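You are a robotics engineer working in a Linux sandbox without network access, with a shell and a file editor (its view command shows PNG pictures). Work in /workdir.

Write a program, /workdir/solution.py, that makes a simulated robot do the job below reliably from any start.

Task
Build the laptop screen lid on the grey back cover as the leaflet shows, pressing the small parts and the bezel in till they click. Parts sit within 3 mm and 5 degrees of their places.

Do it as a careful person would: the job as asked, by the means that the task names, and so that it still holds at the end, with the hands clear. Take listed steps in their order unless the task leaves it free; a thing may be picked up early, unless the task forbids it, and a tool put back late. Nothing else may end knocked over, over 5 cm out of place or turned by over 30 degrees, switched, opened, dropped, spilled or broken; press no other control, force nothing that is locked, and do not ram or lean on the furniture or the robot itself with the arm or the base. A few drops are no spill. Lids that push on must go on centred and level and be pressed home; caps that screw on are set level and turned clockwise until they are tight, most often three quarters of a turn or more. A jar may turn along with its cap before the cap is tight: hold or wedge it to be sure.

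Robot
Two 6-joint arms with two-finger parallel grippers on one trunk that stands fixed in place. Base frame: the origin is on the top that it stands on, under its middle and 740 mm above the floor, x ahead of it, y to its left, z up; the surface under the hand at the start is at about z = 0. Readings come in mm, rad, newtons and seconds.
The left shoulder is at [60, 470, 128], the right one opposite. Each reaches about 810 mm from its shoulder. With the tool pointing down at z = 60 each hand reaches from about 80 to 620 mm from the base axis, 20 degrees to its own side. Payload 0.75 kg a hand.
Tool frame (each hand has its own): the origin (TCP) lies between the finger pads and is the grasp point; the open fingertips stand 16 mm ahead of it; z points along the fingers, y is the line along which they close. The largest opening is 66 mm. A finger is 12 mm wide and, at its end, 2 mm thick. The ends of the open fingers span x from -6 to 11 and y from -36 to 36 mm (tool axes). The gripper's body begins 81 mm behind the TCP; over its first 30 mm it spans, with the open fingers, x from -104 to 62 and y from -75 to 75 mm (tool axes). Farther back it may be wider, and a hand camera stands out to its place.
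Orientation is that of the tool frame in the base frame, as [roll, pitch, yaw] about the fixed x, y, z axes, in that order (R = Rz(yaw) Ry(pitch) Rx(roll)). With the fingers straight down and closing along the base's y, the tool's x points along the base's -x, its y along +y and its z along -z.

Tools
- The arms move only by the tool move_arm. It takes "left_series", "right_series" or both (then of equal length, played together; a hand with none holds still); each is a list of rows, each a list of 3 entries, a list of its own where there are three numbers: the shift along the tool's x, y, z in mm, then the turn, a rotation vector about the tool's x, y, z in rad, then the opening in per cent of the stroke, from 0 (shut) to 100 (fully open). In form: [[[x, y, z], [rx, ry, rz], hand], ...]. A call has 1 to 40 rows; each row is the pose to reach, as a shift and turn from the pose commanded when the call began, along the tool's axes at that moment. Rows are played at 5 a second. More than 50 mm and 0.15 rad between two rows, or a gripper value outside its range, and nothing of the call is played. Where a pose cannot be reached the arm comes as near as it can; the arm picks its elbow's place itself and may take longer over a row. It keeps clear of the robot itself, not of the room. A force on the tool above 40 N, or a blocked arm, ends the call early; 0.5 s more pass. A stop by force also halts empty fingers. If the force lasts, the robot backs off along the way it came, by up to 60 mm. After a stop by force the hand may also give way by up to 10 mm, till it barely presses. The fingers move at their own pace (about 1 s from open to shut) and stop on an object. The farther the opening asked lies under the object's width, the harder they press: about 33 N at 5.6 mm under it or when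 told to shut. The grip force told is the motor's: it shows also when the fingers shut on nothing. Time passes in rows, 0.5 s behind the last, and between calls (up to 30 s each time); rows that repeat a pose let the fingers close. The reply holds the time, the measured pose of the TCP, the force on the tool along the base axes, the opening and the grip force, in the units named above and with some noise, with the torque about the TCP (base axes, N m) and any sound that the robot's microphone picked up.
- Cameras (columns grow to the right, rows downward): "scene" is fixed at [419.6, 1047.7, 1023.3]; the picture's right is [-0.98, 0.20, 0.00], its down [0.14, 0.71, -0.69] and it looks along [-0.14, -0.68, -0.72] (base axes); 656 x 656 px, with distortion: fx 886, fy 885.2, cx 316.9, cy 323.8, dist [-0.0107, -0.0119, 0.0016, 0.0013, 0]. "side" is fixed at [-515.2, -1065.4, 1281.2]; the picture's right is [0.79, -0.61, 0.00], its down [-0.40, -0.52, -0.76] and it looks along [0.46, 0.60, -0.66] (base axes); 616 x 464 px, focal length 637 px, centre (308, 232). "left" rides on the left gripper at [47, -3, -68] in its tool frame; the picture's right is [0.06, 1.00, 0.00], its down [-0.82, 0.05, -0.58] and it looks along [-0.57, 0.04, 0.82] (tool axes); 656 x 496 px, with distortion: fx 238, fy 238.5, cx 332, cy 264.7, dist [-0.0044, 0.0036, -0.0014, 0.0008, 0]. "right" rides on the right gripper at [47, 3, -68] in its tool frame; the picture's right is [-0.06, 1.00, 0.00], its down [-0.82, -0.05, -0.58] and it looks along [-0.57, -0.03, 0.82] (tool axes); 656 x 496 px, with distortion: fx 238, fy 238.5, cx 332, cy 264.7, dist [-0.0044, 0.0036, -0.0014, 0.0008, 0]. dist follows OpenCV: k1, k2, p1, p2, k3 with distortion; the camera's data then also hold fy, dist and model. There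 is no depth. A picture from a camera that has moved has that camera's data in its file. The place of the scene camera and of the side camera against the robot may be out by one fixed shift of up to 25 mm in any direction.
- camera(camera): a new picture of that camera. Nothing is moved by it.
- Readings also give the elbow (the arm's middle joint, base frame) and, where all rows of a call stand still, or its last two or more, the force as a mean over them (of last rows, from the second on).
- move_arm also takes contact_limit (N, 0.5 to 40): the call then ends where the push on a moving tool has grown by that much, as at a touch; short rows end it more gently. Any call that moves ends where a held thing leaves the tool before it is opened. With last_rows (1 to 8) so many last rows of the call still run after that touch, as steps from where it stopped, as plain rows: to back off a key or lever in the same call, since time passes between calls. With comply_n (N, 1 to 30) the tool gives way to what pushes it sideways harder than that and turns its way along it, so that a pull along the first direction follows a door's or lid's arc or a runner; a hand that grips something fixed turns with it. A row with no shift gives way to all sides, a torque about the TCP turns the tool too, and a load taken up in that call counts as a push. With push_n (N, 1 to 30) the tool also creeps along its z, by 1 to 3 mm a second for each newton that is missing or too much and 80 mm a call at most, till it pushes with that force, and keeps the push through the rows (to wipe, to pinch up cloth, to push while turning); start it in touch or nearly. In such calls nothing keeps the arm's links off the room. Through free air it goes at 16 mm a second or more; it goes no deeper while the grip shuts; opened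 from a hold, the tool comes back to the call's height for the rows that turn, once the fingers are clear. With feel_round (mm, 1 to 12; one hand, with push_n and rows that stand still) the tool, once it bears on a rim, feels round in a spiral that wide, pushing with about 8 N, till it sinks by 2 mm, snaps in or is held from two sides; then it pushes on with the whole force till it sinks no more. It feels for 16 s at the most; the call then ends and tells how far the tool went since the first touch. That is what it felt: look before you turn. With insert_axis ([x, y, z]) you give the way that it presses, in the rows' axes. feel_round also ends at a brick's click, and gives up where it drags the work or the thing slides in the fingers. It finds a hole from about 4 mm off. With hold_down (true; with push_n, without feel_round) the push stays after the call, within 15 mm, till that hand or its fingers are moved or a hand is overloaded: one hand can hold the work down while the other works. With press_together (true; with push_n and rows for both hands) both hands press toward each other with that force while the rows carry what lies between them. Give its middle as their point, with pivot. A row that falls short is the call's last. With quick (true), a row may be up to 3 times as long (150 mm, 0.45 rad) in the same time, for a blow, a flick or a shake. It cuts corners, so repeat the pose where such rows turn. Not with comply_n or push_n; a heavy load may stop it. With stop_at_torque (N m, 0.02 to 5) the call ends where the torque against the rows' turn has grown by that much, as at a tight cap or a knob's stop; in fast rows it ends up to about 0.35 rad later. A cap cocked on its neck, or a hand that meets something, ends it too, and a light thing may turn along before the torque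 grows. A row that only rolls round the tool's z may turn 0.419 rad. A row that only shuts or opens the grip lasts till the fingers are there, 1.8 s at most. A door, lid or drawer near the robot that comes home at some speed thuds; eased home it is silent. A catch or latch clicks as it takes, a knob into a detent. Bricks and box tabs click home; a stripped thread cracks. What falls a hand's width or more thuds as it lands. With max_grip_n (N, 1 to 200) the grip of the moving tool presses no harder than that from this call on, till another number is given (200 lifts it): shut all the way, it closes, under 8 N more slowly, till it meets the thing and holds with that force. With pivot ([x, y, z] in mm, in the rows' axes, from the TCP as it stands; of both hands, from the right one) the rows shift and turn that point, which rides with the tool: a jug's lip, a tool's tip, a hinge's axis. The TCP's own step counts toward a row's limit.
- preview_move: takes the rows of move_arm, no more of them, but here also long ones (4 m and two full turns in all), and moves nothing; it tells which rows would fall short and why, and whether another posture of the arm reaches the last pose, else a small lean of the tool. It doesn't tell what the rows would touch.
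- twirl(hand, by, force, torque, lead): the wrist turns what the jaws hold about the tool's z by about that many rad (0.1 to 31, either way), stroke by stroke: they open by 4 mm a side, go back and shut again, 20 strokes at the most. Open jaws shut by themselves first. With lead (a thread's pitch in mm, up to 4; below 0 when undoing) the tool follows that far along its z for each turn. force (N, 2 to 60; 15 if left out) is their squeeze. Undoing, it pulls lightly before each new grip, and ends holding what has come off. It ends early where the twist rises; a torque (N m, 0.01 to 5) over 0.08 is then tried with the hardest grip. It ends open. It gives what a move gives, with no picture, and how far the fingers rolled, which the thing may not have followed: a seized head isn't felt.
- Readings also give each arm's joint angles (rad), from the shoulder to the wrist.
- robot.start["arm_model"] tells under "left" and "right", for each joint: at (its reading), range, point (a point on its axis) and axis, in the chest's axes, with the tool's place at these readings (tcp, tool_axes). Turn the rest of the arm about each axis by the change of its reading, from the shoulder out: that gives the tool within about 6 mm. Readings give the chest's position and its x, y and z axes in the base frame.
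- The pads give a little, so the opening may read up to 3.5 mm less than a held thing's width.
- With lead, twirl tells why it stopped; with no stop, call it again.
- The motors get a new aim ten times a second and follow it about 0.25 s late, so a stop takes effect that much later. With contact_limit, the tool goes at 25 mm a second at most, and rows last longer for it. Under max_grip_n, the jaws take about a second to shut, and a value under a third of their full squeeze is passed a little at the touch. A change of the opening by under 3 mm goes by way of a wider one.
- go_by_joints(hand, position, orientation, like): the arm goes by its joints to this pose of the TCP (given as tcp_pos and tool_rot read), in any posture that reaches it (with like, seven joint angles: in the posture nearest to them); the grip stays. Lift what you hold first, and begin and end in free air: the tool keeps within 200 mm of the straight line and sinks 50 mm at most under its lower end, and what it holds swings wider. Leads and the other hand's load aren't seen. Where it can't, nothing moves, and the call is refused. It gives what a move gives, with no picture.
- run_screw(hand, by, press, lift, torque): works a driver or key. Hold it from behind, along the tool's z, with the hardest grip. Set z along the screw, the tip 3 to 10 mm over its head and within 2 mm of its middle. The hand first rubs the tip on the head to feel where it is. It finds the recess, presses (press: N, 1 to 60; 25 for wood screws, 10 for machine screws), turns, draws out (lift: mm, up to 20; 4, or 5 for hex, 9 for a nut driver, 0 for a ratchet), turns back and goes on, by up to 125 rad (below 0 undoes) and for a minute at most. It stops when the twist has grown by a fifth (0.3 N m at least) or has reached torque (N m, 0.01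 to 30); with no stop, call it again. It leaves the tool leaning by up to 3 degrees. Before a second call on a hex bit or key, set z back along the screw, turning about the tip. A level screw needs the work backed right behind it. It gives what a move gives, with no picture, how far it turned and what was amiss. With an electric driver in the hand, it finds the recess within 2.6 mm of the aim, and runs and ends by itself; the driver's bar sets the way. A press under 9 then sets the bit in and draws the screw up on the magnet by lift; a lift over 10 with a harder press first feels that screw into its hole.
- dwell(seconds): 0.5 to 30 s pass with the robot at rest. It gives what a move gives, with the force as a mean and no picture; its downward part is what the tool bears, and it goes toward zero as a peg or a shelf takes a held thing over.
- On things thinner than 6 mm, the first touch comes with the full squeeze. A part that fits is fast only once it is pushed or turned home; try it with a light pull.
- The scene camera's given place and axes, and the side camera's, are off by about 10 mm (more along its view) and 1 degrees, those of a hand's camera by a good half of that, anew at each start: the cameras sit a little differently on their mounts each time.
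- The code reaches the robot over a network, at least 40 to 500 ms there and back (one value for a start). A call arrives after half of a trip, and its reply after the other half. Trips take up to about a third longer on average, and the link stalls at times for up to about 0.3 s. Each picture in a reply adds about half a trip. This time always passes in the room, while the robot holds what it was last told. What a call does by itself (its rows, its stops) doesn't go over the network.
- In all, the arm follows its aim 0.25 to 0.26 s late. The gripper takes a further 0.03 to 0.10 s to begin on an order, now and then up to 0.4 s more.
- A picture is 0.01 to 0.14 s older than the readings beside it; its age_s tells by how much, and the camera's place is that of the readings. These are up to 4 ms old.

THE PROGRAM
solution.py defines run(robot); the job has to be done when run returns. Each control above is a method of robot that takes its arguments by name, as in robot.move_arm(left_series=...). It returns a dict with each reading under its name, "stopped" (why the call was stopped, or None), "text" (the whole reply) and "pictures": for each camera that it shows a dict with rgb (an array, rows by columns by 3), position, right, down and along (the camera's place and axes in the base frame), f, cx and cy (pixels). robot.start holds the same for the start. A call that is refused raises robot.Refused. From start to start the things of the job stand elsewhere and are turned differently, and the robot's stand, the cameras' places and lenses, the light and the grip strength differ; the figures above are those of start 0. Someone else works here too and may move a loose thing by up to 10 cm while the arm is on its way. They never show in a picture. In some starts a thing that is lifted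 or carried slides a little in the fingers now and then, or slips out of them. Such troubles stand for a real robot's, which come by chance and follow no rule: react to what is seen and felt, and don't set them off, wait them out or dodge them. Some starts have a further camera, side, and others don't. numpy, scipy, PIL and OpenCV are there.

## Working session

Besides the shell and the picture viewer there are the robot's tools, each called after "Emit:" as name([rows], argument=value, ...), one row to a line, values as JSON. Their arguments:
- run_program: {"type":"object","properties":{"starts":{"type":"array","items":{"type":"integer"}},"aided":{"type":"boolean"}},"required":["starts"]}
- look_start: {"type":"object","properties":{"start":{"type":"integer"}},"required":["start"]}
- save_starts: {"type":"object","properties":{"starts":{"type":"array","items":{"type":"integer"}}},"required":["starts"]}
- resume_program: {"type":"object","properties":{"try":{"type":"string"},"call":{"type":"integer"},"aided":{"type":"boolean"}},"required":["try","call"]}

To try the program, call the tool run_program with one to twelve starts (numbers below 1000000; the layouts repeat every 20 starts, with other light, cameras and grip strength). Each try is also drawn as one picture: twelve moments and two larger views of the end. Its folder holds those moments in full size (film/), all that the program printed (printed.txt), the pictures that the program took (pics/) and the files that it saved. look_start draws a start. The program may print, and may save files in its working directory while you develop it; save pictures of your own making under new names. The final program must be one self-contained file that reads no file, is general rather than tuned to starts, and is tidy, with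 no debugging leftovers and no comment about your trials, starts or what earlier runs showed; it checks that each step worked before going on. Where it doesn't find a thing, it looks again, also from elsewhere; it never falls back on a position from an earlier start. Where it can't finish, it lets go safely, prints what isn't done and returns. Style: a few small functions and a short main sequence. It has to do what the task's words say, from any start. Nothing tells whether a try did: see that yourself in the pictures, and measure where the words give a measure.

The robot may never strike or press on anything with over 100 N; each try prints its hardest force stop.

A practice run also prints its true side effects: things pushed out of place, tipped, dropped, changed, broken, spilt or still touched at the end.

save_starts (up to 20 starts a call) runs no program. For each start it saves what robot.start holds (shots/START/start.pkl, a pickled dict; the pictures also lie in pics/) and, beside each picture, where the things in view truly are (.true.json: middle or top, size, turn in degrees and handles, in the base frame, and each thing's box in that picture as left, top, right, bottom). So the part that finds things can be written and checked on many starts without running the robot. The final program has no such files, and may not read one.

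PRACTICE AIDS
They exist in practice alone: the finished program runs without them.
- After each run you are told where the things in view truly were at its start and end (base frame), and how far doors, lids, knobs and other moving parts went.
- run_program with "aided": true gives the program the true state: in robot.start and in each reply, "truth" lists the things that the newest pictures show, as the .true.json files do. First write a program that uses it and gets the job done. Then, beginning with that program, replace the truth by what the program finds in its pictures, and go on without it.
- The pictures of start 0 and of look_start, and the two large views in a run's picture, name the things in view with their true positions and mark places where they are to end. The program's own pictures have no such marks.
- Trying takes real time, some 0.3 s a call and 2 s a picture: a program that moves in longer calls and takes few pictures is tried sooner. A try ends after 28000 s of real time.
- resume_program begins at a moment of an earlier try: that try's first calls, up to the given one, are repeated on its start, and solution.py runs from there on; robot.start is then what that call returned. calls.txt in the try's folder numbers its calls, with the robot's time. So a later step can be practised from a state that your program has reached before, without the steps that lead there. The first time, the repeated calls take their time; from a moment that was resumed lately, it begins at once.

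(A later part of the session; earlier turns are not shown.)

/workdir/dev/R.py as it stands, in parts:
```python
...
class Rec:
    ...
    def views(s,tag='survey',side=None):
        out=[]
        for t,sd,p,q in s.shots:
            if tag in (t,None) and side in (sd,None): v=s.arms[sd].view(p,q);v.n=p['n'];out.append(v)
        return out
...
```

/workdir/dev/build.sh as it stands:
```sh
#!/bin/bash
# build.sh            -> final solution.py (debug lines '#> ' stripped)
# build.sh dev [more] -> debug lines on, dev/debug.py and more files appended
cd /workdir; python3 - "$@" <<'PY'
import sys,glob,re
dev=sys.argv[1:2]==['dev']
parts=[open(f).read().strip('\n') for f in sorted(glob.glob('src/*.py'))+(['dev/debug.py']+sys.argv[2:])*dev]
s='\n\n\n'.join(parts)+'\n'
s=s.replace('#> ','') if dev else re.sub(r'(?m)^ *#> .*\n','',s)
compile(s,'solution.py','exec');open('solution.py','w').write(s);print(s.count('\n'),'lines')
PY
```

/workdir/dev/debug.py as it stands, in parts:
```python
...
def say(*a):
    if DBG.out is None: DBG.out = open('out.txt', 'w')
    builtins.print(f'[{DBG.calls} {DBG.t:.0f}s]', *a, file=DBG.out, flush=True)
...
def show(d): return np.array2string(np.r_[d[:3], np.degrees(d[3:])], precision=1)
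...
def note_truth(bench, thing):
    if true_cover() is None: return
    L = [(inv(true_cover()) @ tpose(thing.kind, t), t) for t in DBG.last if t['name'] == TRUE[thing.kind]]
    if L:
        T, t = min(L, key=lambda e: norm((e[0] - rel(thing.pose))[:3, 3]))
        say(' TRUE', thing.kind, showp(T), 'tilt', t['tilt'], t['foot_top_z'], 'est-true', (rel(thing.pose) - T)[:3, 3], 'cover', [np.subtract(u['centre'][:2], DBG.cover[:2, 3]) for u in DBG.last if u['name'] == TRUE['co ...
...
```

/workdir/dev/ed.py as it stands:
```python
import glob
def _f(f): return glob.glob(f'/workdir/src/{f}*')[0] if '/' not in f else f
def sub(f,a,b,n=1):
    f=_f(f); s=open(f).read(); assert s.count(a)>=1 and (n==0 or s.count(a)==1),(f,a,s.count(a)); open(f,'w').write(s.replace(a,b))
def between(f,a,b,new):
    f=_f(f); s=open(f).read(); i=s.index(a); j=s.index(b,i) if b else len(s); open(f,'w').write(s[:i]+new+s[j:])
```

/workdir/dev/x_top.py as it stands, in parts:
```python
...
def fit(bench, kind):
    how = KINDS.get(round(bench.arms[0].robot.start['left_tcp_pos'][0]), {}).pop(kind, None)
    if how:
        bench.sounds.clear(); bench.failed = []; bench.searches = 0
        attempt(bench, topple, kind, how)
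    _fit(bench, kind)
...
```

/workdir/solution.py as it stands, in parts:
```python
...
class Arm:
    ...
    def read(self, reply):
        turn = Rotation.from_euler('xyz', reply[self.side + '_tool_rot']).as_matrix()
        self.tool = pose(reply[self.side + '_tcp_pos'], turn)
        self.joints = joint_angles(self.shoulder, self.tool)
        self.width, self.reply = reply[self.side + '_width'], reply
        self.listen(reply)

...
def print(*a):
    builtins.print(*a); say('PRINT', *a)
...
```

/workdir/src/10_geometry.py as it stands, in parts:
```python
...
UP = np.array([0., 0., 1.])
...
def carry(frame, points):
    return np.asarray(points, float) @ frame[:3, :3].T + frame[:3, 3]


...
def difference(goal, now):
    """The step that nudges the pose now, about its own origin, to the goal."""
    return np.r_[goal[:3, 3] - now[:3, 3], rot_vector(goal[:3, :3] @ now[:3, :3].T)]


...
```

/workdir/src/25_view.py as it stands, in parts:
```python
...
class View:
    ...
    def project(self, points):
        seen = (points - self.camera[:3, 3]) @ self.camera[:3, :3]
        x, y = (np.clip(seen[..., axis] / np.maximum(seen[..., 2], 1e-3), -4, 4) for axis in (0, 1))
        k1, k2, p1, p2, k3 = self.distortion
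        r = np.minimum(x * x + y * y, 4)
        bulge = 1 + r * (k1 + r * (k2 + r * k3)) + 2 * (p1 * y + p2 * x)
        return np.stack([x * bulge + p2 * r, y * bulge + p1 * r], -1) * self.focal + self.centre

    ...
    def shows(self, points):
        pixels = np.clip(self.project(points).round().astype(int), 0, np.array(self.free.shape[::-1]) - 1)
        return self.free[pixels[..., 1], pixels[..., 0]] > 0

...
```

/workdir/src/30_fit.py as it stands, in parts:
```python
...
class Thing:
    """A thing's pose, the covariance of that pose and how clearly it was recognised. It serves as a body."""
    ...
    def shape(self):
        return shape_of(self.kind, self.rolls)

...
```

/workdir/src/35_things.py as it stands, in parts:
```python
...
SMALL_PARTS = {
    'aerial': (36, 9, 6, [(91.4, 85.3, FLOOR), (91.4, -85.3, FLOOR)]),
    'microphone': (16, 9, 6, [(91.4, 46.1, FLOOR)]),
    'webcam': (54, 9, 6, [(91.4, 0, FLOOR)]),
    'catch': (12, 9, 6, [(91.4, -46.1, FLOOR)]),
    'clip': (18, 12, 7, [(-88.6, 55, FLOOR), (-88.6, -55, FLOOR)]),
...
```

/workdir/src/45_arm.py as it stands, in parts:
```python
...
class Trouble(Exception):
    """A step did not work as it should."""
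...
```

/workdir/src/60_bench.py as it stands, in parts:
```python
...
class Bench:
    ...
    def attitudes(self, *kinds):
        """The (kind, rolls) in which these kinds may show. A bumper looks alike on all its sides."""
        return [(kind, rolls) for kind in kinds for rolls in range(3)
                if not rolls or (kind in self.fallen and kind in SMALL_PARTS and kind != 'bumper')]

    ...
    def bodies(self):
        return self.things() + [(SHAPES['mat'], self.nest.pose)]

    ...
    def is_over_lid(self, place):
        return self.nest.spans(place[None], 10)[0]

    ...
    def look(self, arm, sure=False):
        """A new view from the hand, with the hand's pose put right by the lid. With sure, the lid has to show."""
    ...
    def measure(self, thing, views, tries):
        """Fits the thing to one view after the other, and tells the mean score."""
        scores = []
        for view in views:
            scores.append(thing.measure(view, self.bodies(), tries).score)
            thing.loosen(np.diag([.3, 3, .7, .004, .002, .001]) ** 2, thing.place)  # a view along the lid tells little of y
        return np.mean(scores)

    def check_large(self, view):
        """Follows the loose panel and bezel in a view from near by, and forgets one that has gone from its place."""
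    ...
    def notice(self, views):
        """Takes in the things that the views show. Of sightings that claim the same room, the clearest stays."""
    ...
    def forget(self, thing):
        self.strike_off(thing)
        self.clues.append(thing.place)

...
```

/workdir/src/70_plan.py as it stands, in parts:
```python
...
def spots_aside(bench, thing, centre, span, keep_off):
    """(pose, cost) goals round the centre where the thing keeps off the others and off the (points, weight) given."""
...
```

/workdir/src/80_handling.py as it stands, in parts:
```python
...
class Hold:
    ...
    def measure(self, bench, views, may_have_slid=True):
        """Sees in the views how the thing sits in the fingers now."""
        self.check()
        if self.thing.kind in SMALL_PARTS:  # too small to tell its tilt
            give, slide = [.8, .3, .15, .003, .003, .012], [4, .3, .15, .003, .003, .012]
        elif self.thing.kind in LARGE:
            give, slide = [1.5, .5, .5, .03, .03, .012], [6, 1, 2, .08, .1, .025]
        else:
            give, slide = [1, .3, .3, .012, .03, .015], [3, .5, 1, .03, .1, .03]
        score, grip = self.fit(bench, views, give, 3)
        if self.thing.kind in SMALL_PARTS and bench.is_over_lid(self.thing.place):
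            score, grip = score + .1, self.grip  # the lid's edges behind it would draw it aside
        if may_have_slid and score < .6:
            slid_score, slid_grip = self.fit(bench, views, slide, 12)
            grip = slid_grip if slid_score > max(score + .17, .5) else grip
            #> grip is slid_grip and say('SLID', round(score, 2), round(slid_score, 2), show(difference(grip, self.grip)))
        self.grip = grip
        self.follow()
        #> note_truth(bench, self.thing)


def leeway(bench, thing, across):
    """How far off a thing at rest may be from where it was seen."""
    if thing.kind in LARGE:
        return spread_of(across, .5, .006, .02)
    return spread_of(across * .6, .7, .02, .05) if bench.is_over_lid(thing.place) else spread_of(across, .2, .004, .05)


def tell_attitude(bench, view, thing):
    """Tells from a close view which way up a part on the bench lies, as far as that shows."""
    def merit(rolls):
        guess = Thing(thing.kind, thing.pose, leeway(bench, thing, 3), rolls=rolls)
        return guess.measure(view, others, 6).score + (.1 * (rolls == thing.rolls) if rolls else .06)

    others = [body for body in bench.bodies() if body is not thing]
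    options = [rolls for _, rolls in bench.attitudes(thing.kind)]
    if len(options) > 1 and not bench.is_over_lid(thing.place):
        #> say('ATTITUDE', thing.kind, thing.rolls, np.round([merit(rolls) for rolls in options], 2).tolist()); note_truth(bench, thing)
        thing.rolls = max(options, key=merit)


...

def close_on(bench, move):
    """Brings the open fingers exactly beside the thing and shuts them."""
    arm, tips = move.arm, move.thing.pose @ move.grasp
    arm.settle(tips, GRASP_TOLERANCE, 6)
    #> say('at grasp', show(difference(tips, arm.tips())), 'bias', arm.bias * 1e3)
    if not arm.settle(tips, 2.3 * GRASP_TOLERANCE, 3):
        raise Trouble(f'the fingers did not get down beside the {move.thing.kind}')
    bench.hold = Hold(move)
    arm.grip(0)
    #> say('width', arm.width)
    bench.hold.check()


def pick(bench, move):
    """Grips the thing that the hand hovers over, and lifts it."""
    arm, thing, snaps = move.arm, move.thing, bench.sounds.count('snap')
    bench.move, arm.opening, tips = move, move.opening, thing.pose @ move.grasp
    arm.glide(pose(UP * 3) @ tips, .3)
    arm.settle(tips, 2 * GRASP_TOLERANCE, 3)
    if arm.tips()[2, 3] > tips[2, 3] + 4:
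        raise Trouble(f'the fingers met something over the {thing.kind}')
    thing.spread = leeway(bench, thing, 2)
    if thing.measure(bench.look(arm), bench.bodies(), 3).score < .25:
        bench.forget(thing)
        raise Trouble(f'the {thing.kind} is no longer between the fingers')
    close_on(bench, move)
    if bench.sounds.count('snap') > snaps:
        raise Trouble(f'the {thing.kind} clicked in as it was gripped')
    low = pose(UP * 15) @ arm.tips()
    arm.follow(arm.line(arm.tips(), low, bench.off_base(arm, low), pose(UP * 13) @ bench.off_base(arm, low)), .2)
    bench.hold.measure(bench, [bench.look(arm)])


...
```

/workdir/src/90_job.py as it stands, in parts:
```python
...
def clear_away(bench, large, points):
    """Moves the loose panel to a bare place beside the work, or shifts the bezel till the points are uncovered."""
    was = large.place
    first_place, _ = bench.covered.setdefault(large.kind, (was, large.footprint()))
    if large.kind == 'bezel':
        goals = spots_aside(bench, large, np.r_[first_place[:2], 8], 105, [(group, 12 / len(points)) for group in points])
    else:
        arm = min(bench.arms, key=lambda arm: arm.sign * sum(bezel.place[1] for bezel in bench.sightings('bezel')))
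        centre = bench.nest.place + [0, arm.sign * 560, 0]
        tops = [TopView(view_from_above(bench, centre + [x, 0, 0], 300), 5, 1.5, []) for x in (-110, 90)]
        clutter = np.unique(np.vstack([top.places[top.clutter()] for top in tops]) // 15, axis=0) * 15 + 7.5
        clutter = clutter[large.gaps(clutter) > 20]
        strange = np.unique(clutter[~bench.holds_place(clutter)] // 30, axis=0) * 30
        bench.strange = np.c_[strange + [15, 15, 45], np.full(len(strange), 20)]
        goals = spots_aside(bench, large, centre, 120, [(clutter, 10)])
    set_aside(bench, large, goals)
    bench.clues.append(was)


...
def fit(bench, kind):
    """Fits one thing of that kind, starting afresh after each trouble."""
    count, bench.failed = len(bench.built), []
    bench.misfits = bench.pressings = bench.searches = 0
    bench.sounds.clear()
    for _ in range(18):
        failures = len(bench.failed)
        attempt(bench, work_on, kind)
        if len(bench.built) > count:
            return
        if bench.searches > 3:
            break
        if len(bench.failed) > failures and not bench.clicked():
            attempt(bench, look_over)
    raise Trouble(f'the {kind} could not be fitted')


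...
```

```bash
cd /workdir && python3 - <<'E'
import sys; sys.path.insert(0,'dev')
from ed import *
sub('80',"""        score, grip = self.fit(bench, views, give, 3)
""","""        score, grip = self.fit(bench, views, give, 3)
        if self.thing.kind == 'panel' and len(views) > 1 and score < .76:  # its own hand sees too little of it
            far_score, far_grip = self.fit(bench, views[1:] + views, [4, 2, 4, .04, .04, .02], 12)
            if far_score > score + .025:
                #> say('FAR', round(score, 2), round(far_score, 2), show(difference(far_grip, grip)))
                score, grip = far_score, far_grip
""")
between('80',"def tell_attitude(","def close_on(",'''def shows_copper(view, aerial):
    patch = cv2.getRectSubPix(view.smooth, (15, 15), tuple(view.project(carry(aerial.pose, aerial.shape.size * UP))))
    return (patch[..., 0] > 1.2 * (patch[..., 2] + 10)).any()


def tell_attitude(bench, view, thing):
    """Tells from a close view which way up a part on the bench lies, as far as that shows."""
    def merit(rolls):
        if thing.kind == 'aerial' and not rolls and not shows_copper(view, thing):
            return 0
        guess = Thing(thing.kind, thing.pose, leeway(bench, thing, 3), rolls=rolls)
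        return guess.measure(view, others, 6).score + (.1 * (rolls == thing.rolls) if rolls else .06)

    others = [body for body in bench.bodies() if body is not thing]
    options = [rolls for _, rolls in bench.attitudes(thing.kind)]
    if len(options) > 1 and not bench.is_over_lid(thing.place):
        #> say('ATTITUDE', thing.kind, thing.rolls, np.round([merit(rolls) for rolls in options], 2).tolist()); note_truth(bench, thing)
        thing.rolls = max(options, key=merit)


def measure_at_rest(bench, view, thing, across, tries):
    """Fits a thing that may be so far off, and tells the score. A toppled part is easily drawn to the lid's ribs."""
    thing.spread = leeway(bench, thing, across)
    return thing.measure(view, bench.bodies(), tries, least=.65 if thing.rolls and bench.is_over_lid(thing.place) else .4).score


def find_again(bench, arm, thing):
    """Finds the thing from where the hand hovers now. It may have been moved since it was last seen."""
    view, before = bench.look(arm), thing.pose
    bench.check_large(view)
    bench.notice([view])
    tell_attitude(bench, view, thing)
    recognised = thing.pose is not before
    faint = thing.kind in SMALL_PARTS and (thing.kind in bench.fallen or bench.is_over_lid(thing.place))
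    if thing in bench.loose and measure_at_rest(bench, view, thing, 4, 6) < (.28 if faint else .5) and not recognised:
        bench.forget(thing)
    if thing not in bench.loose:
        raise Trouble(f'the {thing.kind} is not where it was seen')


''')
sub('80',"""    thing.spread = leeway(bench, thing, 2)
    if thing.measure(bench.look(arm), bench.bodies(), 3).score < .25:
""","""    if measure_at_rest(bench, bench.look(arm), thing, 2, 3) < .25:
""")
sub('90',"""    if large.kind == 'bezel':
        goals = spots_aside(bench, large, np.r_[first_place[:2], 8], 105, [(group, 12 / len(points)) for group in points])
""","""    keep_off = [(group, 12 / len(points)) for group in points]
    if large.kind == 'bezel':
        goals = spots_aside(bench, large, np.r_[first_place[:2], 8], 105, keep_off)
""")
sub('90',"[(clutter, 10)])","keep_off + [(clutter, 10)])")
sub('90',"range(18)","range(24)")
E
grep -n "def clear_away" -A24 src/90_job.py; grep -l "== move panel" runs/03[46]*/out.txt runs/040*/out.txt | while read f; do awk '/===== panel/{exit} /== move panel/{print FILENAME, $0}' $f | cut -c1-210; done | grep -v 040_start18; cat dev/x_top.py
```

```text
60:def clear_away(bench, large, points):
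61-    """Moves the loose panel to a bare place beside the work, or shifts the bezel till the points are uncovered."""
62-    was = large.place
63-    first_place, _ = bench.covered.setdefault(large.kind, (was, large.footprint()))
64-    keep_off = [(group, 12 / len(points)) for group in points]
65-    if large.kind == 'bezel':
66-        goals = spots_aside(bench, large, np.r_[first_place[:2], 8], 105, keep_off)
67-    else:
68-        arm = min(bench.arms, key=lambda arm: arm.sign * sum(bezel.place[1] for bezel in bench.sightings('bezel')))
69-        centre = bench.nest.place + [0, arm.sign * 560, 0]
70-        tops = [TopView(view_from_above(bench, centre + [x, 0, 0], 300), 5, 1.5, []) for x in (-110, 90)]
71-        clutter = np.unique(np.vstack([top.places[top.clutter()] for top in tops]) // 15, axis=0) * 15 + 7.5
72-        clutter = clutter[large.gaps(clutter) > 20]
73-        strange = np.unique(clutter[~bench.holds_place(clutter)] // 30, axis=0) * 30
74-        bench.strange = np.c_[strange + [15, 15, 45], np.full(len(strange), 20)]
75-        goals = spots_aside(bench, large, centre, 120, keep_off + [(clutter, 10)])
76-    set_aside(bench, large, goals)
77-    bench.clues.append(was)
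78-
79-
80-def look_under(bench, large, kind):
81-    """Moves the panel or the bezel off the ground that it has covered all along, and looks there for that kind."""
82-    first_place, points = bench.covered.get(large.kind, (large.place, large.footprint()))
83-    points = points[large.gaps(points) < 8]
84-    bench.covered[large.kind] = first_place, points
runs/034_start124/out.txt [65 211s] == move panel left 3.2 grasp [  3.  -85.3   7.    0.    0.    0. ] from [310.9 135.2  12.9  -3.1   4.5  66.8] to [354.  537.9   0.    0.    0.   27.7]
runs/034_start126/out.txt [65 190s] == move panel left 2.9 grasp [  3.   85.3   7.    0.    0.  180. ] from [309.6 224.8  15.3   1.7  -3.8 149.1] to [411.9 579.4   0.    0.    0.   88.7]
runs/034_start127/out.txt [65 182s] == move panel left 2.2 grasp [ 3.  85.3  7.   0.   0.   0. ] from [318.2   1.7  13.8   1.1  -1.5  70.8] to [361.5 500.9   0.    0.    0.   29.6]
runs/034_start130/out.txt [65 206s] == move panel left 0.8 grasp [  3.   85.3   7.    0.    0.  180. ] from [ 328.9  143.3   16.2    2.2    0.2 -145.7] to [ 392.4  576.1    0.     0.     0.  -152.8]
runs/034_start131/out.txt [65 196s] == move panel left 0.4 grasp [ 3.  85.3  7.   0.   0.   0. ] from [330.5 189.8  14.1  -4.    2.7  46.5] to [299.4 608.8   0.    0.    0.   59.8]
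runs/034_start139/out.txt [65 175s] == move panel left 0.5 grasp [ 3.  85.3  7.   0.   0.   0. ] from [257.7 153.   11.2  -2.6  -2.6  43.5] to [349.1 621.2   0.    0.    0.   59.1]
runs/034_start141/out.txt [65 185s] == move panel left 2.3 grasp [  3.  -85.3   7.    0.    0.    0. ] from [ 314.1  195.6   14.6    0.4    0.1 -163.9] to [363.2 549.7   0.    0.    0.  -87.2]
runs/034_start153/out.txt [65 186s] == move panel left 2.9 grasp [  3.  -85.3   7.    0.    0.  180. ] from [303.3 -40.4  13.8  -0.4  -1.1 130.8] to [315.6 463.2   0.    0.    0.   28.1]
runs/034_start156/out.txt [65 186s] == move panel left 0.8 grasp [ 3.  85.3  7.   0.   0.   0. ] from [181.9 239.6  11.9   2.1  -4.  -39. ] to [329.1 608.1   0.    0.    0.  -90. ]
runs/034_start157/out.txt [65 188s] == move panel left 1.1 grasp [ 3.  85.3  7.   0.   0.   0. ] from [323.4 228.   14.6   0.3  -0.9 -64.3] to [332.4 594.6   0.    0.    0.  -88.8]
runs/036_start201/out.txt [65 196s] == move panel left 4.6 grasp [  3.  -85.3   7.    0.    0.    0. ] from [ 310.   200.    14.6    0.3    0.1 -163.8] to [371.7 566.8   0.    0.    0.  -87.3]
runs/036_start207/out.txt [65 202s] == move panel left 1.1 grasp [ 3.  85.3  7.   0.   0.   0. ] from [312.   -4.   14.1   1.1  -1.6  70.9] to [342.2 507.8   0.    0.    0.   29.7]
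runs/036_start210/out.txt [65 188s] == move panel left 1.4 grasp [ 3.  85.3  7.   0.   0.   0. ] from [ 330.2  157.1   16.1    1.9    0.3 -145.3] to [420.2 588.8   0.    0.    0.  147.6]
runs/036_start212/out.txt [361 747s] == move panel left 0.3 grasp [ 3.  85.3  7.   0.   0.   0. ] from [ 326.4  414.    12.6    3.2   -3.8 -129.3] to [ 359.3  528.7    0.     0.     0.  -149.4]
runs/036_start213/out.txt [65 200s] == move panel left 1.3 grasp [  3.  -85.3   7.    0.    0.  180. ] from [312.7 -39.6  14.8  -0.3  -0.4 130.4] to [351.4 477.2   0.    0.    0.  147.6]
runs/036_start214/out.txt [65 185s] == move panel left 2.2 grasp [  3.  -85.3   7.    0.    0.  180. ] from [368.5 -14.9  15.2  -0.2  -0.2 136.3] to [381.5 455.5   0.    0.    0.  120.1]
runs/036_start215/out.txt [290 656s] == move panel left 2.3 grasp [ 3.  85.3  7.   0.   0.   0. ] from [243.1 251.5  12.3   1.8  -2.2 -34. ] to [364.2 446.8   0.    0.    0.  -28.9]
runs/036_start216/out.txt [65 200s] == move panel left 0.8 grasp [ 3.  85.3  7.   0.   0.   0. ] from [181.1 239.7  12.2   2.   -3.7 -39.1] to [328.8 608.1   0.    0.    0.  -90. ]
runs/036_start217/out.txt [65 190s] == move panel left 1.7 grasp [ 3.  85.3  7.   0.   0.   0. ] from [319.5 228.5  17.2  -0.8  -1.4 -64.2] to [ 222.2  649.4    0.     0.     0.  -118.8]
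runs/036_start218/out.txt [65 204s] == move panel left 3.4 grasp [  3.  -85.3   7.    0.    0.    0. ] from [363.7  80.3  15.4  -0.2  -2.3 104.1] to [369.6 553.2   0.    0.    0.   29. ]
runs/036_start219/out.txt [65 201s] == move panel left 0.7 grasp [ 3.  85.3  7.   0.   0.   0. ] from [257.2 154.2  11.4  -3.4  -3.2  43.6] to [375.  581.9   0.    0.    0.   29. ]
runs/036_start235/out.txt [280 615s] == move panel left 2.9 grasp [ 3.  85.3  7.   0.   0.   0. ] from [249.3 258.2  13.    1.4  -2.3 -34.4] to [369.4 452.9   0.    0.    0.  -29.2]
runs/040_start1/out.txt [65 195s] == move panel left 4.9 grasp [  3.  -85.3   7.    0.    0.    0. ] from [ 309.3  201.7   14.     0.2    0.4 -164. ] to [357.9 555.1   0.    0.    0.  -87.5]
runs/040_start10/out.txt [65 203s] == move panel left 2.0 grasp [  3.  -85.3   7.    0.    0.    0. ] from [ 330.4  154.7   15.8    0.9    0.  -145. ] to [407.3 641.3   0.    0.    0.  -92.5]
runs/040_start11/out.txt [65 189s] == move panel left 0.5 grasp [ 3.  85.3  7.   0.   0.   0. ] from [331.  190.7  15.4  -4.7   2.3  46.7] to [299.6 609.3   0.    0.    0.   59.9]
runs/040_start14/out.txt [65 194s] == move panel left 3.4 grasp [ 2.5 85.3  7.7  0.  10.   0. ] from [375.7 -24.5  15.6  -0.1   0.1 135.2] to [399.5 487.1   0.    0.    0.   88.9]
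runs/040_start3/out.txt [65 197s] == move panel left 2.0 grasp [  3.  -85.3   7.    0.    0.    0. ] from [137.1 110.5   6.3  -2.    0.7   6.9] to [342.7 450.6   0.    0.    0.   32.1]
runs/040_start7/out.txt [65 198s] == move panel left 2.2 grasp [ 3.  85.3  7.   0.   0.   0. ] from [319.4   1.9  13.2   1.   -0.9  70.7] to [361.7 500.9   0.    0.    0.   29.7]
def topple(bench, kind, how):
    thing = find(bench, kind); was = set(bench.fallen)
    global tell_attitude, put_down
    keep_tell, keep_put = tell_attitude, put_down
    tell_attitude = lambda *a: None
    if how == 'drop':
        def put_down(bench, goal):
            if tilt_of(goal) < .5: return keep_put(bench, goal)
            carry_over(bench, goal, 45); let_go(bench)
    n = 0
    for _ in range(7):
        thing.rolls = 2 - n
        attempt(bench, roll_over, thing)
        n += thing.rolls != 2 - n
        if thing not in bench.loose: thing, n = find(bench, kind), 0
        if n == (2 if how == 2 else 1): break
    tell_attitude, put_down = keep_tell, keep_put
    bench.forget(thing); bench.astray.add(kind); bench.fallen.add(kind)
    print('toppled', kind, how, n)
_fit = fit
def fit(bench, kind):
    how = KINDS.get(round(bench.arms[0].robot.start['left_tcp_pos'][0]), {}).pop(kind, None)
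    if how:
        bench.sounds.clear(); bench.failed = []; bench.searches = 0
        attempt(bench, topple, kind, how)
    _fit(bench, kind)
KINDS = {341: {'cap': 1}, 340: {'microphone': 'drop', 'bumper': 1}, 326: {'clip': 1}, 287: {'catch': 'drop', 'cap': 'drop'}, 374: {'aerial': 1}, 411: {'webcam': 'drop', 'bumper': 'drop'},
         313: {'cap': 2}, 279: {'cap': 'drop'}, 345: {'clip': 'drop'}, 344: {'aerial': 'drop'}}
```

```bash
cd /workdir && python3 -c "
import cv2,numpy as np
a=np.ones((496,656,3),'f4')
for c in ((-900.,-900.),(1500.,1400.),(300.,1400.),(-900.,200.)): print(cv2.getRectSubPix(a,(15,15),c).mean())" && ./dev/build.sh && cp solution.py /tmp/final.py && awk 'length>132{print FILENAME": "FNR": "length}' solution.py; python3 -m pyflakes solution.py 2>&1 | head; python3 - <<'E'
import ast,re,collections
s=open('/tmp/final.py').read();t=ast.parse(s)
names=[n.name for n in ast.walk(t) if isinstance(n,(ast.FunctionDef,ast.ClassDef))]+[x.id for n in t.body if isinstance(n,ast.Assign) for g in n.targets for x in ast.walk(g) if isinstance(x,ast.Name)]
w=collections.Counter(re.findall(r'\w+',s))
print('unused:',[n for n in names if w[n]<2]); print(len(s.splitlines()))
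print('attrs once:',[a for a in set(re.findall(r'self\.(\w+)',s)) if w[a]<2])
E
./dev/build.sh dev dev/x_top.py && wc -l solution.py
```

```text
1.0
1.0
1.0
1.0
2092 lines
python3.13: No module named pyflakes
unused: ['__iter__']
2092
attrs once: []
2241 lines
2241 solution.py
```

Emit:
run_program(starts=[3,11,18,126,153,129], aided=true)

```text
start 3: the program ran to its end; ended at 1667 s after 920 calls; force stops 0; side effects: none; picture: runs/041_start3/film.png
truly, at the start (base frame, mm): new display panel middle [152.0, 114.0, 15.0], turned -85.0 degrees; left lid hinge middle [518.0, 0.0, 5.0], turned -180.0 degrees; hinge cap middle [456.0, 103.0, 4.0], turned 6.0 degrees; copper aerial middle [288.0, 143.0, 3.0], turned 151.0 degrees; white wire clip middle [332.0, 112.0, 3.0], turned 129.0 degrees; right lid hinge middle [518.0, -200.0, 5.0], turned 0.0 degrees; hinge cap middle [188.0, -98.0, 4.0], turned -7.0 degrees; copper aerial middle [385.0, -459.0, 3.0], turned -127.0 degrees; white wire clip middle [516.0, -307.0, 3.0], turned -41.0 degrees; pink microphone middle [284.0, -307.0, 3.0], turned 148.0 degrees; gold lid catch middle [188.0, -285.0, 3.0], turned 40.0 degrees; new black bezel middle [378.0, -465.0, 17.0], turned 0.0 degrees; red bumper middle [375.0, 114.0, 4.0], turned -65.0 degrees; red bumper middle [149.0, -168.0, 4.0], turned 156.0 degrees; grey back cover middle [363.0, -100.0, 11.0], turned -90.0 degrees; screen lid leaflet middle [649.0, -100.0, 133.0], turned -90.0 degrees
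truly, at the end (base frame, mm): new display panel middle [366.0, -100.0, 23.0], turned -91.0 degrees; left lid hinge middle [310.0, 16.0, 14.0], turned -91.0 degrees; hinge cap middle [251.0, -211.0, 16.0], turned -91.0 degrees; right lid hinge middle [307.0, -215.0, 14.0], turned -90.0 degrees; hinge cap middle [253.0, 13.0, 16.0], turned -91.0 degrees; copper aerial middle [453.0, -186.0, 12.0], turned 89.0 degrees; white wire clip middle [274.0, -44.0, 12.0], turned -90.0 degrees; pink microphone middle [455.0, -55.0, 12.0], turned 89.0 degrees; new black bezel middle [363.0, -100.0, 14.0], turned -91.0 degrees; red bumper middle [455.0, 25.0, 18.0], turned 89.0 degrees; red bumper middle [451.0, -227.0, 18.0], turned -90.0 degrees; mini computer leaflet middle [649.0, 700.0, 133.0], turned -90.0 degrees; grey back cover middle [363.0, -100.0, 11.0], turned -91.0 degrees
toppled microphone drop 1
toppled bumper 1 1
the bumper did not click
the bumper does not sit in its seat
the bumper did not click
the bumper did not click
the left arm was stopped: stopped in row 7 (left hand): the held thing left the tool; the commanded pose is now the measured one
the bumper did not click

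start 11: the program ran to its end; ended at 1342 s after 738 calls; force stops 0; side effects: none; picture: runs/041_start11/film.png
truly, at the start (base frame, mm): new display panel middle [330.0, 192.0, 26.0], turned -43.0 degrees; left lid hinge middle [468.0, 150.0, 5.0], turned -180.0 degrees; hinge cap middle [93.0, 39.0, 4.0], turned -150.0 degrees; copper aerial middle [315.0, 337.0, 3.0], turned -50.0 degrees; right lid hinge middle [468.0, -50.0, 5.0], turned 0.0 degrees; hinge cap middle [303.0, -155.0, 4.0], turned -122.0 degrees; copper aerial middle [441.0, -215.0, 3.0], turned -119.0 degrees; white wire clip middle [264.0, -179.0, 3.0], turned -46.0 degrees; green webcam board middle [80.0, 182.0, 3.0], turned -20.0 degrees; pink microphone middle [412.0, -158.0, 3.0], turned 12.0 degrees; gold lid catch middle [117.0, -213.0, 3.0], turned -79.0 degrees; new black bezel middle [328.0, -315.0, 17.0], turned 0.0 degrees; red bumper middle [147.0, -50.0, 4.0], turned 107.0 degrees; red bumper middle [202.0, -194.0, 4.0], turned 80.0 degrees; grey back cover middle [313.0, 50.0, 11.0], turned -90.0 degrees; screen lid leaflet middle [601.0, 33.0, 133.0], turned -90.0 degrees
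truly, at the end (base frame, mm): new display panel middle [317.0, 51.0, 23.0], turned -90.0 degrees; left lid hinge middle [259.0, 166.0, 14.0], turned -90.0 degrees; hinge cap middle [203.0, 162.0, 16.0], turned -90.0 degrees; copper aerial middle [404.0, 136.0, 12.0], turned -90.0 degrees; right lid hinge middle [259.0, -65.0, 14.0], turned -90.0 degrees; hinge cap middle [203.0, -62.0, 16.0], turned 90.0 degrees; copper aerial middle [405.0, -34.0, 12.0], turned 89.0 degrees; white wire clip middle [225.0, -5.0, 12.0], turned -90.0 degrees; green webcam board middle [405.0, 51.0, 12.0], turned -90.0 degrees; pink microphone middle [405.0, 97.0, 12.0], turned 90.0 degrees; new black bezel middle [313.0, 51.0, 14.0], turned -90.0 degrees; red bumper middle [403.0, 177.0, 18.0], turned 90.0 degrees; red bumper middle [404.0, -75.0, 18.0], turned -90.0 degrees
the fingers did not get down beside the aerial
toppled cap drop 1
the cap does not go into its seat

start 18: the program ran to its end; ended at 1337 s after 631 calls; force stops 0; side effects: none; picture: runs/041_start18/film.png
truly, at the start (base frame, mm): new display panel middle [355.0, 74.0, 26.0], turned 15.0 degrees; left lid hinge middle [518.0, 101.0, 5.0], turned -180.0 degrees; hinge cap middle [303.0, 224.0, 4.0], turned 166.0 degrees; copper aerial middle [104.0, -15.0, 3.0], turned -134.0 degrees; white wire clip middle [107.0, 34.0, 3.0], turned -28.0 degrees; right lid hinge middle [455.0, -225.0, 5.0], turned -85.0 degrees; hinge cap middle [249.0, -235.0, 4.0], turned -14.0 degrees; copper aerial middle [347.0, -191.0, 3.0], turned 122.0 degrees; white wire clip middle [391.0, -347.0, 3.0], turned 17.0 degrees; green webcam board middle [428.0, 234.0, 3.0], turned 169.0 degrees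; pink microphone middle [226.0, -67.0, 3.0], turned -33.0 degrees; gold lid catch middle [500.0, -330.0, 3.0], turned 25.0 degrees; new black bezel middle [378.0, -365.0, 17.0], turned 0.0 degrees; red bumper middle [174.0, 173.0, 4.0], turned 42.0 degrees; red bumper middle [197.0, -131.0, 4.0], turned 90.0 degrees; grey back cover middle [363.0, 0.0, 11.0], turned -90.0 degrees
truly, at the end (base frame, mm): new display panel middle [366.0, 0.0, 23.0], turned -90.0 degrees; left lid hinge middle [308.0, 115.0, 14.0], turned -90.0 degrees; hinge cap middle [252.0, 111.0, 16.0], turned 90.0 degrees; copper aerial middle [454.0, 85.0, 12.0], turned -90.0 degrees; white wire clip middle [274.0, 54.0, 12.0], turned -90.0 degrees; right lid hinge middle [309.0, -116.0, 14.0], turned -89.0 degrees; hinge cap middle [253.0, -113.0, 16.0], turned -90.0 degrees; copper aerial middle [455.0, -85.0, 12.0], turned 90.0 degrees; green webcam board middle [455.0, 0.0, 12.0], turned 91.0 degrees; new black bezel middle [363.0, 0.0, 14.0], turned -90.0 degrees; red bumper middle [452.0, 126.0, 18.0], turned -90.0 degrees; red bumper middle [454.0, -126.0, 18.0], turned 90.0 degrees; thumb nut middle [388.0, 732.0, 63.0], turned -90.0 degrees; red brace middle [388.0, 800.0, 52.0], turned -90.0 degrees; drive caddy middle [388.0, 800.0, 43.0], turned -90.0 degrees; blue air duct middle [410.0, 800.0, 27.0], turned -90.0 degrees
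the fingers met something over the aerial
toppled aerial drop 1

start 126: the program ran to its end; ended at 1716 s after 902 calls; force stops 0; side effects: none; picture: runs/041_start126/film.png
truly, at the start (base frame, mm): new display panel middle [297.0, 242.0, 25.0], turned 61.0 degrees; left lid hinge middle [518.0, 100.0, 5.0], turned -180.0 degrees; hinge cap middle [193.0, 109.0, 4.0], turned 47.0 degrees; copper aerial middle [518.0, -8.0, 3.0], turned -10.0 degrees; white wire clip middle [159.0, 57.0, 3.0], turned -57.0 degrees; right lid hinge middle [518.0, -100.0, 5.0], turned 0.0 degrees; hinge cap middle [247.0, -212.0, 4.0], turned -117.0 degrees; copper aerial middle [344.0, -362.0, 3.0], turned 83.0 degrees; white wire clip middle [171.0, -49.0, 3.0], turned 1.0 degrees; green webcam board middle [514.0, 247.0, 3.0], turned -148.0 degrees; pink microphone middle [403.0, -325.0, 3.0], turned -92.0 degrees; gold lid catch middle [437.0, -219.0, 3.0], turned 103.0 degrees; new black bezel middle [378.0, -365.0, 17.0], turned 0.0 degrees; red bumper middle [126.0, -17.0, 4.0], turned -151.0 degrees; red bumper middle [374.0, -239.0, 4.0], turned -170.0 degrees; grey back cover middle [363.0, 0.0, 11.0], turned -90.0 degrees
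truly, at the end (base frame, mm): new display panel middle [367.0, 1.0, 23.0], turned -90.0 degrees; left lid hinge middle [309.0, 116.0, 14.0], turned -90.0 degrees; hinge cap middle [253.0, 113.0, 16.0], turned -90.0 degrees; copper aerial middle [455.0, 85.0, 12.0], turned 90.0 degrees; right lid hinge middle [309.0, -115.0, 14.0], turned -90.0 degrees; hinge cap middle [253.0, -111.0, 16.0], turned 90.0 degrees; copper aerial middle [455.0, -85.0, 12.0], turned 89.0 degrees; white wire clip middle [275.0, 56.0, 12.0], turned 90.0 degrees; green webcam board middle [455.0, 0.0, 12.0], turned 89.0 degrees; new black bezel middle [363.0, 0.0, 14.0], turned -90.0 degrees; red bumper middle [453.0, 127.0, 18.0], turned 90.0 degrees; red bumper middle [454.0, -125.0, 18.0], turned 90.0 degrees; thumb nut middle [388.0, 732.0, 63.0], turned -90.0 degrees; red brace middle [388.0, 800.0, 52.0], turned -90.0 degrees; drive caddy middle [388.0, 800.0, 43.0], turned -90.0 degrees; blue air duct middle [411.0, 800.0, 27.0], turned -90.0 degrees
the aerial is not where it was seen
the right arm was stopped: stopped in row 12 (right hand): the held thing left the tool; the commanded pose is now the measured one
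the fingers did not get down beside the bezel
the fingers did not get down beside the bezel
the fingers did not get down beside the bezel
the fingers did not get down beside the bezel
the fingers did not get down beside the bezel
the fingers did not get down beside the bezel
the fingers did not get down beside the bezel
the fingers did not get down beside the bezel
the fingers did not get down beside the bezel
the fingers did not get down beside the bezel
the fingers did not get down beside the bezel
the bezel cannot be set aside
the fingers did not get down beside the bezel
the bezel cannot be set aside
the fingers met something over the bezel
the fingers did not get down beside the bezel
the fingers did not get down beside the bezel
the fingers did not get down beside the bezel
the fingers did not get down beside the bezel
the fingers did not get down beside the bezel
the fingers did not get down beside the bezel
the bezel is not in the fingers as it should be

start 153: the program ran to its end; ended at 1028 s after 538 calls; force stops 0; side effects: none; picture: runs/041_start153/film.png
truly, at the start (base frame, mm): new display panel middle [326.0, -20.0, 25.0], turned 43.0 degrees; left lid hinge middle [468.0, 51.0, 5.0], turned -180.0 degrees; hinge cap middle [490.0, 319.0, 4.0], turned 136.0 degrees; copper aerial middle [323.0, 175.0, 3.0], turned 149.0 degrees; white wire clip middle [366.0, 244.0, 3.0], turned -83.0 degrees; right lid hinge middle [468.0, -150.0, 5.0], turned 0.0 degrees; hinge cap middle [278.0, -263.0, 4.0], turned -62.0 degrees; copper aerial middle [522.0, -313.0, 3.0], turned 117.0 degrees; white wire clip middle [418.0, -237.0, 3.0], turned -156.0 degrees; green webcam board middle [423.0, 182.0, 3.0], turned -176.0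 degrees; pink microphone middle [137.0, -145.0, 3.0], turned -177.0 degrees; gold lid catch middle [338.0, -440.0, 3.0], turned -89.0 degrees; new black bezel middle [328.0, -423.0, 17.0], turned 0.0 degrees; red bumper middle [83.0, 22.0, 4.0], turned 94.0 degrees; red bumper middle [435.0, -279.0, 4.0], turned 168.0 degrees; grey back cover middle [313.0, -50.0, 11.0], turned -90.0 degrees
truly, at the end (base frame, mm): new display panel middle [317.0, -50.0, 23.0], turned -90.0 degrees; left lid hinge middle [259.0, 66.0, 14.0], turned -90.0 degrees; hinge cap middle [203.0, -162.0, 16.0], turned 90.0 degrees; right lid hinge middle [259.0, -166.0, 14.0], turned -90.0 degrees; hinge cap middle [203.0, 62.0, 16.0], turned 90.0 degrees; copper aerial middle [405.0, -135.0, 12.0], turned 90.0 degrees; white wire clip middle [225.0, -105.0, 12.0], turned -90.0 degrees; green webcam board middle [405.0, -50.0, 12.0], turned 90.0 degrees; pink microphone middle [405.0, -4.0, 12.0], turned -90.0 degrees; new black bezel middle [314.0, -50.0, 14.0], turned -90.0 degrees; red bumper middle [404.0, 76.0, 18.0], turned -90.0 degrees; thumb nut middle [338.0, 682.0, 63.0], turned -90.0 degrees; red brace middle [338.0, 750.0, 52.0], turned -90.0 degrees; drive caddy middle [338.0, 750.0, 43.0], turned -90.0 degrees; blue air duct middle [361.0, 750.0, 27.0], turned -90.0 degrees; open computer case middle [338.0, 750.0, 32.0], turned -90.0 degrees

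start 129: the program ran to its end; ended at 1199 s after 546 calls; force stops 0; side effects: none; picture: runs/041_start129/film.png
truly, at the start (base frame, mm): new display panel middle [235.0, 320.0, 21.0], turned -5.0 degrees; left lid hinge middle [518.0, 101.0, 5.0], turned -180.0 degrees; hinge cap middle [188.0, -125.0, 4.0], turned -58.0 degrees; copper aerial middle [491.0, 257.0, 3.0], turned -73.0 degrees; white wire clip middle [408.0, 277.0, 3.0], turned 135.0 degrees; right lid hinge middle [281.0, -189.0, 5.0], turned -90.0 degrees; hinge cap middle [204.0, 31.0, 4.0], turned 168.0 degrees; copper aerial middle [518.0, -321.0, 3.0], turned 67.0 degrees; white wire clip middle [515.0, -235.0, 3.0], turned 88.0 degrees; green webcam board middle [192.0, 136.0, 3.0], turned 17.0 degrees; pink microphone middle [155.0, -169.0, 3.0], turned 89.0 degrees; gold lid catch middle [423.0, -192.0, 3.0], turned -79.0 degrees; new black bezel middle [342.0, -389.0, 14.0], turned 1.0 degrees; red bumper middle [201.0, -56.0, 4.0], turned 165.0 degrees; red bumper middle [441.0, -300.0, 4.0], turned -60.0 degrees; grey back cover middle [363.0, 0.0, 11.0], turned -90.0 degrees
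truly, at the end (base frame, mm): new display panel middle [367.0, 0.0, 23.0], turned -90.0 degrees; left lid hinge middle [308.0, 115.0, 14.0], turned -90.0 degrees; hinge cap middle [253.0, -113.0, 16.0], turned -89.0 degrees; copper aerial middle [454.0, 85.0, 12.0], turned -89.0 degrees; white wire clip middle [274.0, 54.0, 12.0], turned 90.0 degrees; right lid hinge middle [309.0, -116.0, 14.0], turned -89.0 degrees; hinge cap middle [252.0, 111.0, 16.0], turned 90.0 degrees; white wire clip middle [275.0, -56.0, 12.0], turned -89.0 degrees; green webcam board middle [454.0, 0.0, 12.0], turned -90.0 degrees; pink microphone middle [454.0, 46.0, 12.0], turned -90.0 degrees; new black bezel middle [363.0, 0.0, 14.0], turned -90.0 degrees; red bumper middle [452.0, 126.0, 18.0], turned 91.0 degrees; red bumper middle [454.0, -126.0, 18.0], turned 90.0 degrees; drive caddy middle [388.0, 800.0, 43.0], turned -90.0 degrees; open computer case middle [388.0, 800.0, 32.0], turned -90.0 degrees
```

```bash
cd /workdir && ./dev/build.sh && cp solution.py dev/final_041.py && sed -n '/===== bezel/,/===== cap/p' runs/041_start126/out.txt | grep -E "== move|at grasp|PRINT|TRUE|width|TEXT" | cut -c1-190 | sed -n '1,22p;60,90p'; grep -h "FAR" runs/041*/out.txt | cut -c1-90
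```

```text
2092 lines
[373 779s] == move bezel right 0.4 grasp [-86.    0.5   6.7   0.   10.  -90. ] from [ 384.2 -371.8   11.6   -0.     0.4   89.1] to [376.2  -6.1   9.1   0.    0.   -1. ]
[380 795s] at grasp [-0.1  0.2 -0.1  0.   0.8 -0. ] bias [ 0.3 -0.4  0.  -0.2 -0.3  2.3]
[381 796s] width 31.5
[383 798s]  TRUE bezel [  16. -365.   40.    0.    0.   90.] tilt 0 [40.0, 49.0] est-true [ 1.2 -0.7 -0.2] cover []
[385 811s]   TEXT stopped in row 12 (right hand): the held thing left the tool; the commanded pose is now the measured one
[385 811s] PRINT the right arm was stopped: stopped in row 12 (right hand): the held thing left the tool; the commanded pose is now the measured one
[388 818s] == move bezel left 2.4 grasp [-86.    0.5   6.7   0.   10.  -90. ] from [380.8  -6.   14.2   1.2  -0.5 178.2] to [376.2  -6.1   9.1   0.    0.   -1. ]
[391 828s] == move bezel left 6.4 grasp [-86.    1.    7.4   0.  -20.   90. ] from [385.6  -9.4  14.    1.4  -0.5 178.5] to [376.2  -6.1   9.1   0.    0.   -1. ]
[393 835s] == move bezel left 11.2 grasp [-86.    0.5   6.7   0.   10.  -90. ] from [388.8  -8.    9.7   0.6  -0.2 179.2] to [376.2  -6.1   9.1   0.    0.   -1. ]
[395 842s] == move bezel left 16.2 grasp [-86.    1.    7.4   0.  -20.   90. ] from [388.5  -5.5   9.2   0.3  -0.5 178.8] to [376.2  -6.1   9.1   0.    0.   -1. ]
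[406 862s] at grasp [-1.1 -0.2 -2.3  1.2  0.  -0.1] bias [-1.6  5.2 -1.6  0.3 -0.6  0.3]
[409 866s] PRINT the fingers did not get down beside the bezel
[410 868s] == move bezel left 17.8 grasp [-86.    1.    7.4   0.  -20.   90. ] from [388.2  -9.3   8.9   1.   -0.6 179.4] to [376.2  -6.1   9.1   0.    0.   -1. ]
[423 885s] at grasp [-1.1 -0.  -2.6  0.7  0.3 -0.1] bias [-2.7  6.4 -1.2  1.9 -1.5 -2. ]
[426 889s] PRINT the fingers did not get down beside the bezel
[427 891s] == move bezel right 18.3 grasp [-86.   -1.    7.4   0.  -20.  -90. ] from [388.   -9.1   8.4   1.2  -0.6 179.3] to [376.2  -6.1   9.1   0.    0.   -1. ]
[441 915s] at grasp [-1.7 -0.4 -2.7 -0.8  0.3 -0. ] bias [ 2.3  5.   3.8 -1.1 -0.5 -0.5]
[444 919s] PRINT the fingers did not get down beside the bezel
[445 921s] == move bezel left 19.4 grasp [-86.    1.    7.4   0.  -20.   90. ] from [388.6  -6.9   8.6   0.7  -0.4 178.8] to [376.2  -6.1   9.1   0.    0.   -1. ]
[459 945s] at grasp [-1.  -0.7 -2.6  0.8 -0.  -0.4] bias [-2.6  8.  -4.7 -0.1 -0.3 -0.9]
[462 949s] PRINT the fingers did not get down beside the bezel
[463 952s] == move bezel right 19.8 grasp [-86.   -1.    7.4   0.  -20.  -90. ] from [388.   -9.5   8.5   1.3  -0.7 179.3] to [376.2  -6.1   9.1   0.    0.   -1. ]
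[661 1306s] PRINT the fingers did not get down beside the bezel
[662 1308s] == move bezel left 27.3 grasp [-86.    1.    7.4   0.  -20.   90. ] from [387.7 -15.1   8.6   0.5  -1.  178.9] to [376.2  -6.1   9.1   0.    0.   -1. ]
[675 1325s] at grasp [-1.5 -0.7 -3.4  0.8 -0.2 -0.1] bias [-4.   8.   0.6  0.5 -3.6  0.3]
[678 1329s] PRINT the fingers did not get down beside the bezel
[679 1332s] == move bezel right 28.4 grasp [-86.   -1.    7.4   0.  -20.  -90. ] from [387.8 -14.6   8.1   0.6  -0.9 178.9] to [376.2  -6.1   9.1   0.    0.   -1. ]
[693 1356s] at grasp [ 0.3 -0.5 -2.6 -0.6  0.8  0.3] bias [-0.5  5.1  2.3 -1.  -4.  -0.7]
[696 1360s] PRINT the fingers did not get down beside the bezel
[697 1362s] == move bezel left 28.5 grasp [-86.    1.    7.4   0.  -20.   90. ] from [388.   -7.2   8.4   0.1  -1.  178.8] to [376.2  -6.1   9.1   0.    0.   -1. ]
[711 1386s] at grasp [-0.8 -0.1 -3.1  0.5 -0.1 -0.1] bias [-2.   8.  -1.7  2.9 -1.2 -2. ]
[714 1390s] PRINT the fingers did not get down beside the bezel
[715 1392s] == move bezel left 30.1 grasp [-86.    1.    7.4   0.  -20.   90. ] from [387.7 -12.4   8.3   0.8  -0.9 179. ] to [376.2  -6.1   9.1   0.    0.   -1. ]
[728 1410s] at grasp [-1.7 -0.4 -3.3  0.8  0.1 -0.2] bias [-3.4  7.9 -2.2  0.3 -1.6 -0.4]
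[731 1414s] PRINT the fingers did not get down beside the bezel
[732 1416s] == move bezel right 30.1 grasp [-86.   -1.    7.4   0.  -20.  -90. ] from [387.7 -13.2   8.    1.   -0.9 179.1] to [376.2  -6.1   9.1   0.    0.   -1. ]
[746 1440s] at grasp [-0.8  0.1 -1.3 -0.2 -0.1  0.1] bias [ 0.7  5.6 -1.2  2.1  1.  -1.9]
[747 1441s] width 25.5
[747 1441s] PRINT the bezel is not in the fingers as it should be
[753 1454s] == move bezel right 0.2 grasp [-86.   0.   6.   0.   0.  90.] from [385.4  -6.3  12.9  -0.2   1.1  -1.4] to [376.2  -6.1   9.1   0.    0.   -1. ]
[759 1469s] at grasp [ 0.2 -0.5 -0.1  0.2  0.3 -0.1] bias [-0.2 -0.1  0.3  0.1 -0.  -0. ]
[760 1470s] width 31.5
[762 1473s]  TRUE bezel [ 8.  0. 36.  0.  0. -1.] tilt 1 [36.0, 50.0] est-true [-0.3 -0.1  3.9] cover [array([1., 0.])]
[766 1479s]  TRUE bezel [ 0. -2. 29.  0.  0.  0.] tilt 0 [29.0, 40.0] est-true [-1.2 -0.1  0.4] cover [array([1., 0.])]
[775 1490s]  TRUE bezel [ 1.  1. 16.  0.  0.  0.] tilt 0 [16.0, 27.0] est-true [ 0.3 -0.8 -0.6] cover [array([1., 0.])]
[779 1494s]  TRUE bezel [ 1.  1. 17.  0.  0.  0.] tilt 1 [17.0, 28.0] est-true [-1.  -0.3 -1.9] cover [array([1., 0.])]
[787 1506s]  TRUE bezel [ 1.  0. 11.  0.  0.  0.] tilt 0 [11.0, 19.0] est-true [-0.6  0.2 -3.5] cover [array([1., 0.])]
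[794 1520s]   TEXT heard: snap
[796 1523s]  TRUE bezel [1. 0. 9. 0. 0. 0.] tilt 0 [9.0, 18.0] est-true [-0.6  0.2 -1.5] cover [array([1., 0.])]
[319 741s] FAR 0.71 0.74 [-0.1 -0.   0.  -0.  -0.2  0. ]
[328 755s] FAR 0.69 0.73 [ 0.1 -0.   0.2 -0.1  0.   0. ]
[336 768s] FAR 0.68 0.72 [ 0.1 -0.   0.1 -0.1 -0.   0. ]
[460 1022s] FAR 0.73 0.77 [-0.1  0.   0.   0.   0.1  0. ]
[473 1041s] FAR 0.71 0.75 [ 0.   0.   0.1  0.   0.  -0. ]
```

```bash
cd /workdir && grep -n "def settle" -A32 src/45_arm.py
```

```text
163:    def settle(self, goal, tolerance, tries, above=0., at=np.eye(4)):
164-        """Nudges the arm till the frame at, which rides on the tips, is within the tolerances of the goal,
165-        or that far above it on the arc along which the shoulder lets it down. Tells whether it got there.
166-
167-        Each joint that is moved stops a little off, so as few and as short levers are moved as will do.
168-        """
169-        for remaining in range(tries, -1, -1):
170-            now = self.tips() @ at
171-            effects = self.calibration.effects(self.joints, now[:3, 3])
172-            arc, weights = effects[:, 1] / -effects[2, 1], np.eye(6)
173-            weights[:, 2] += arc * [1, 1, 0, 1, 1, 1] * (above > 0)
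174-            weights /= np.array(tolerance)[:, None]
175-            miss, effects = weights @ (difference(goal, now) - above * arc), weights @ effects
176-            if abs(miss).max() < 1 or not remaining:
177-                return abs(miss).max() < 1
178-            options = []
179-            for choice in JOINT_CHOICES:
180-                step = np.zeros(6)
181-                step[choice] = np.linalg.lstsq(effects[:, choice], miss, rcond=None)[0]
182-                options.append((norm(miss - effects @ step) ** 2 + norm(effects[:, choice] * .001) ** 2, tuple(step)))
183-            step = np.array(min(options)[1])
184-            wanted = self.joints + step
185-            self.play([self.aim(wanted, np.sign(step))] * 2 + [self.aim(wanted)])
186-            #> DBG.log.append((self.side, wanted, step, self.joints, self.bias.copy()))
187-            self.bias = np.clip(.95 * self.bias + np.clip(.2 * (wanted - self.joints), -.003, .003), -.008, .008)
188-
189-    def press(self, depth, force):
190-        """Lets the shoulder sink by depth and then bears down with about that force."""
191-        tips = self.tips()[:3, 3]
192-        effects = self.calibration.effects(self.joints, tips)
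193-        shoulder = np.eye(6)[1]
194-        sunk = [self.aim(self.joints + shoulder * share * depth / -effects[2, 1], shoulder) for share in (.3, .7, 1)]
195-        self.play(sunk + [sunk[-1] - share * force * effects[2] / STIFFNESS for share in (.2, .5, 1, 1)])
```

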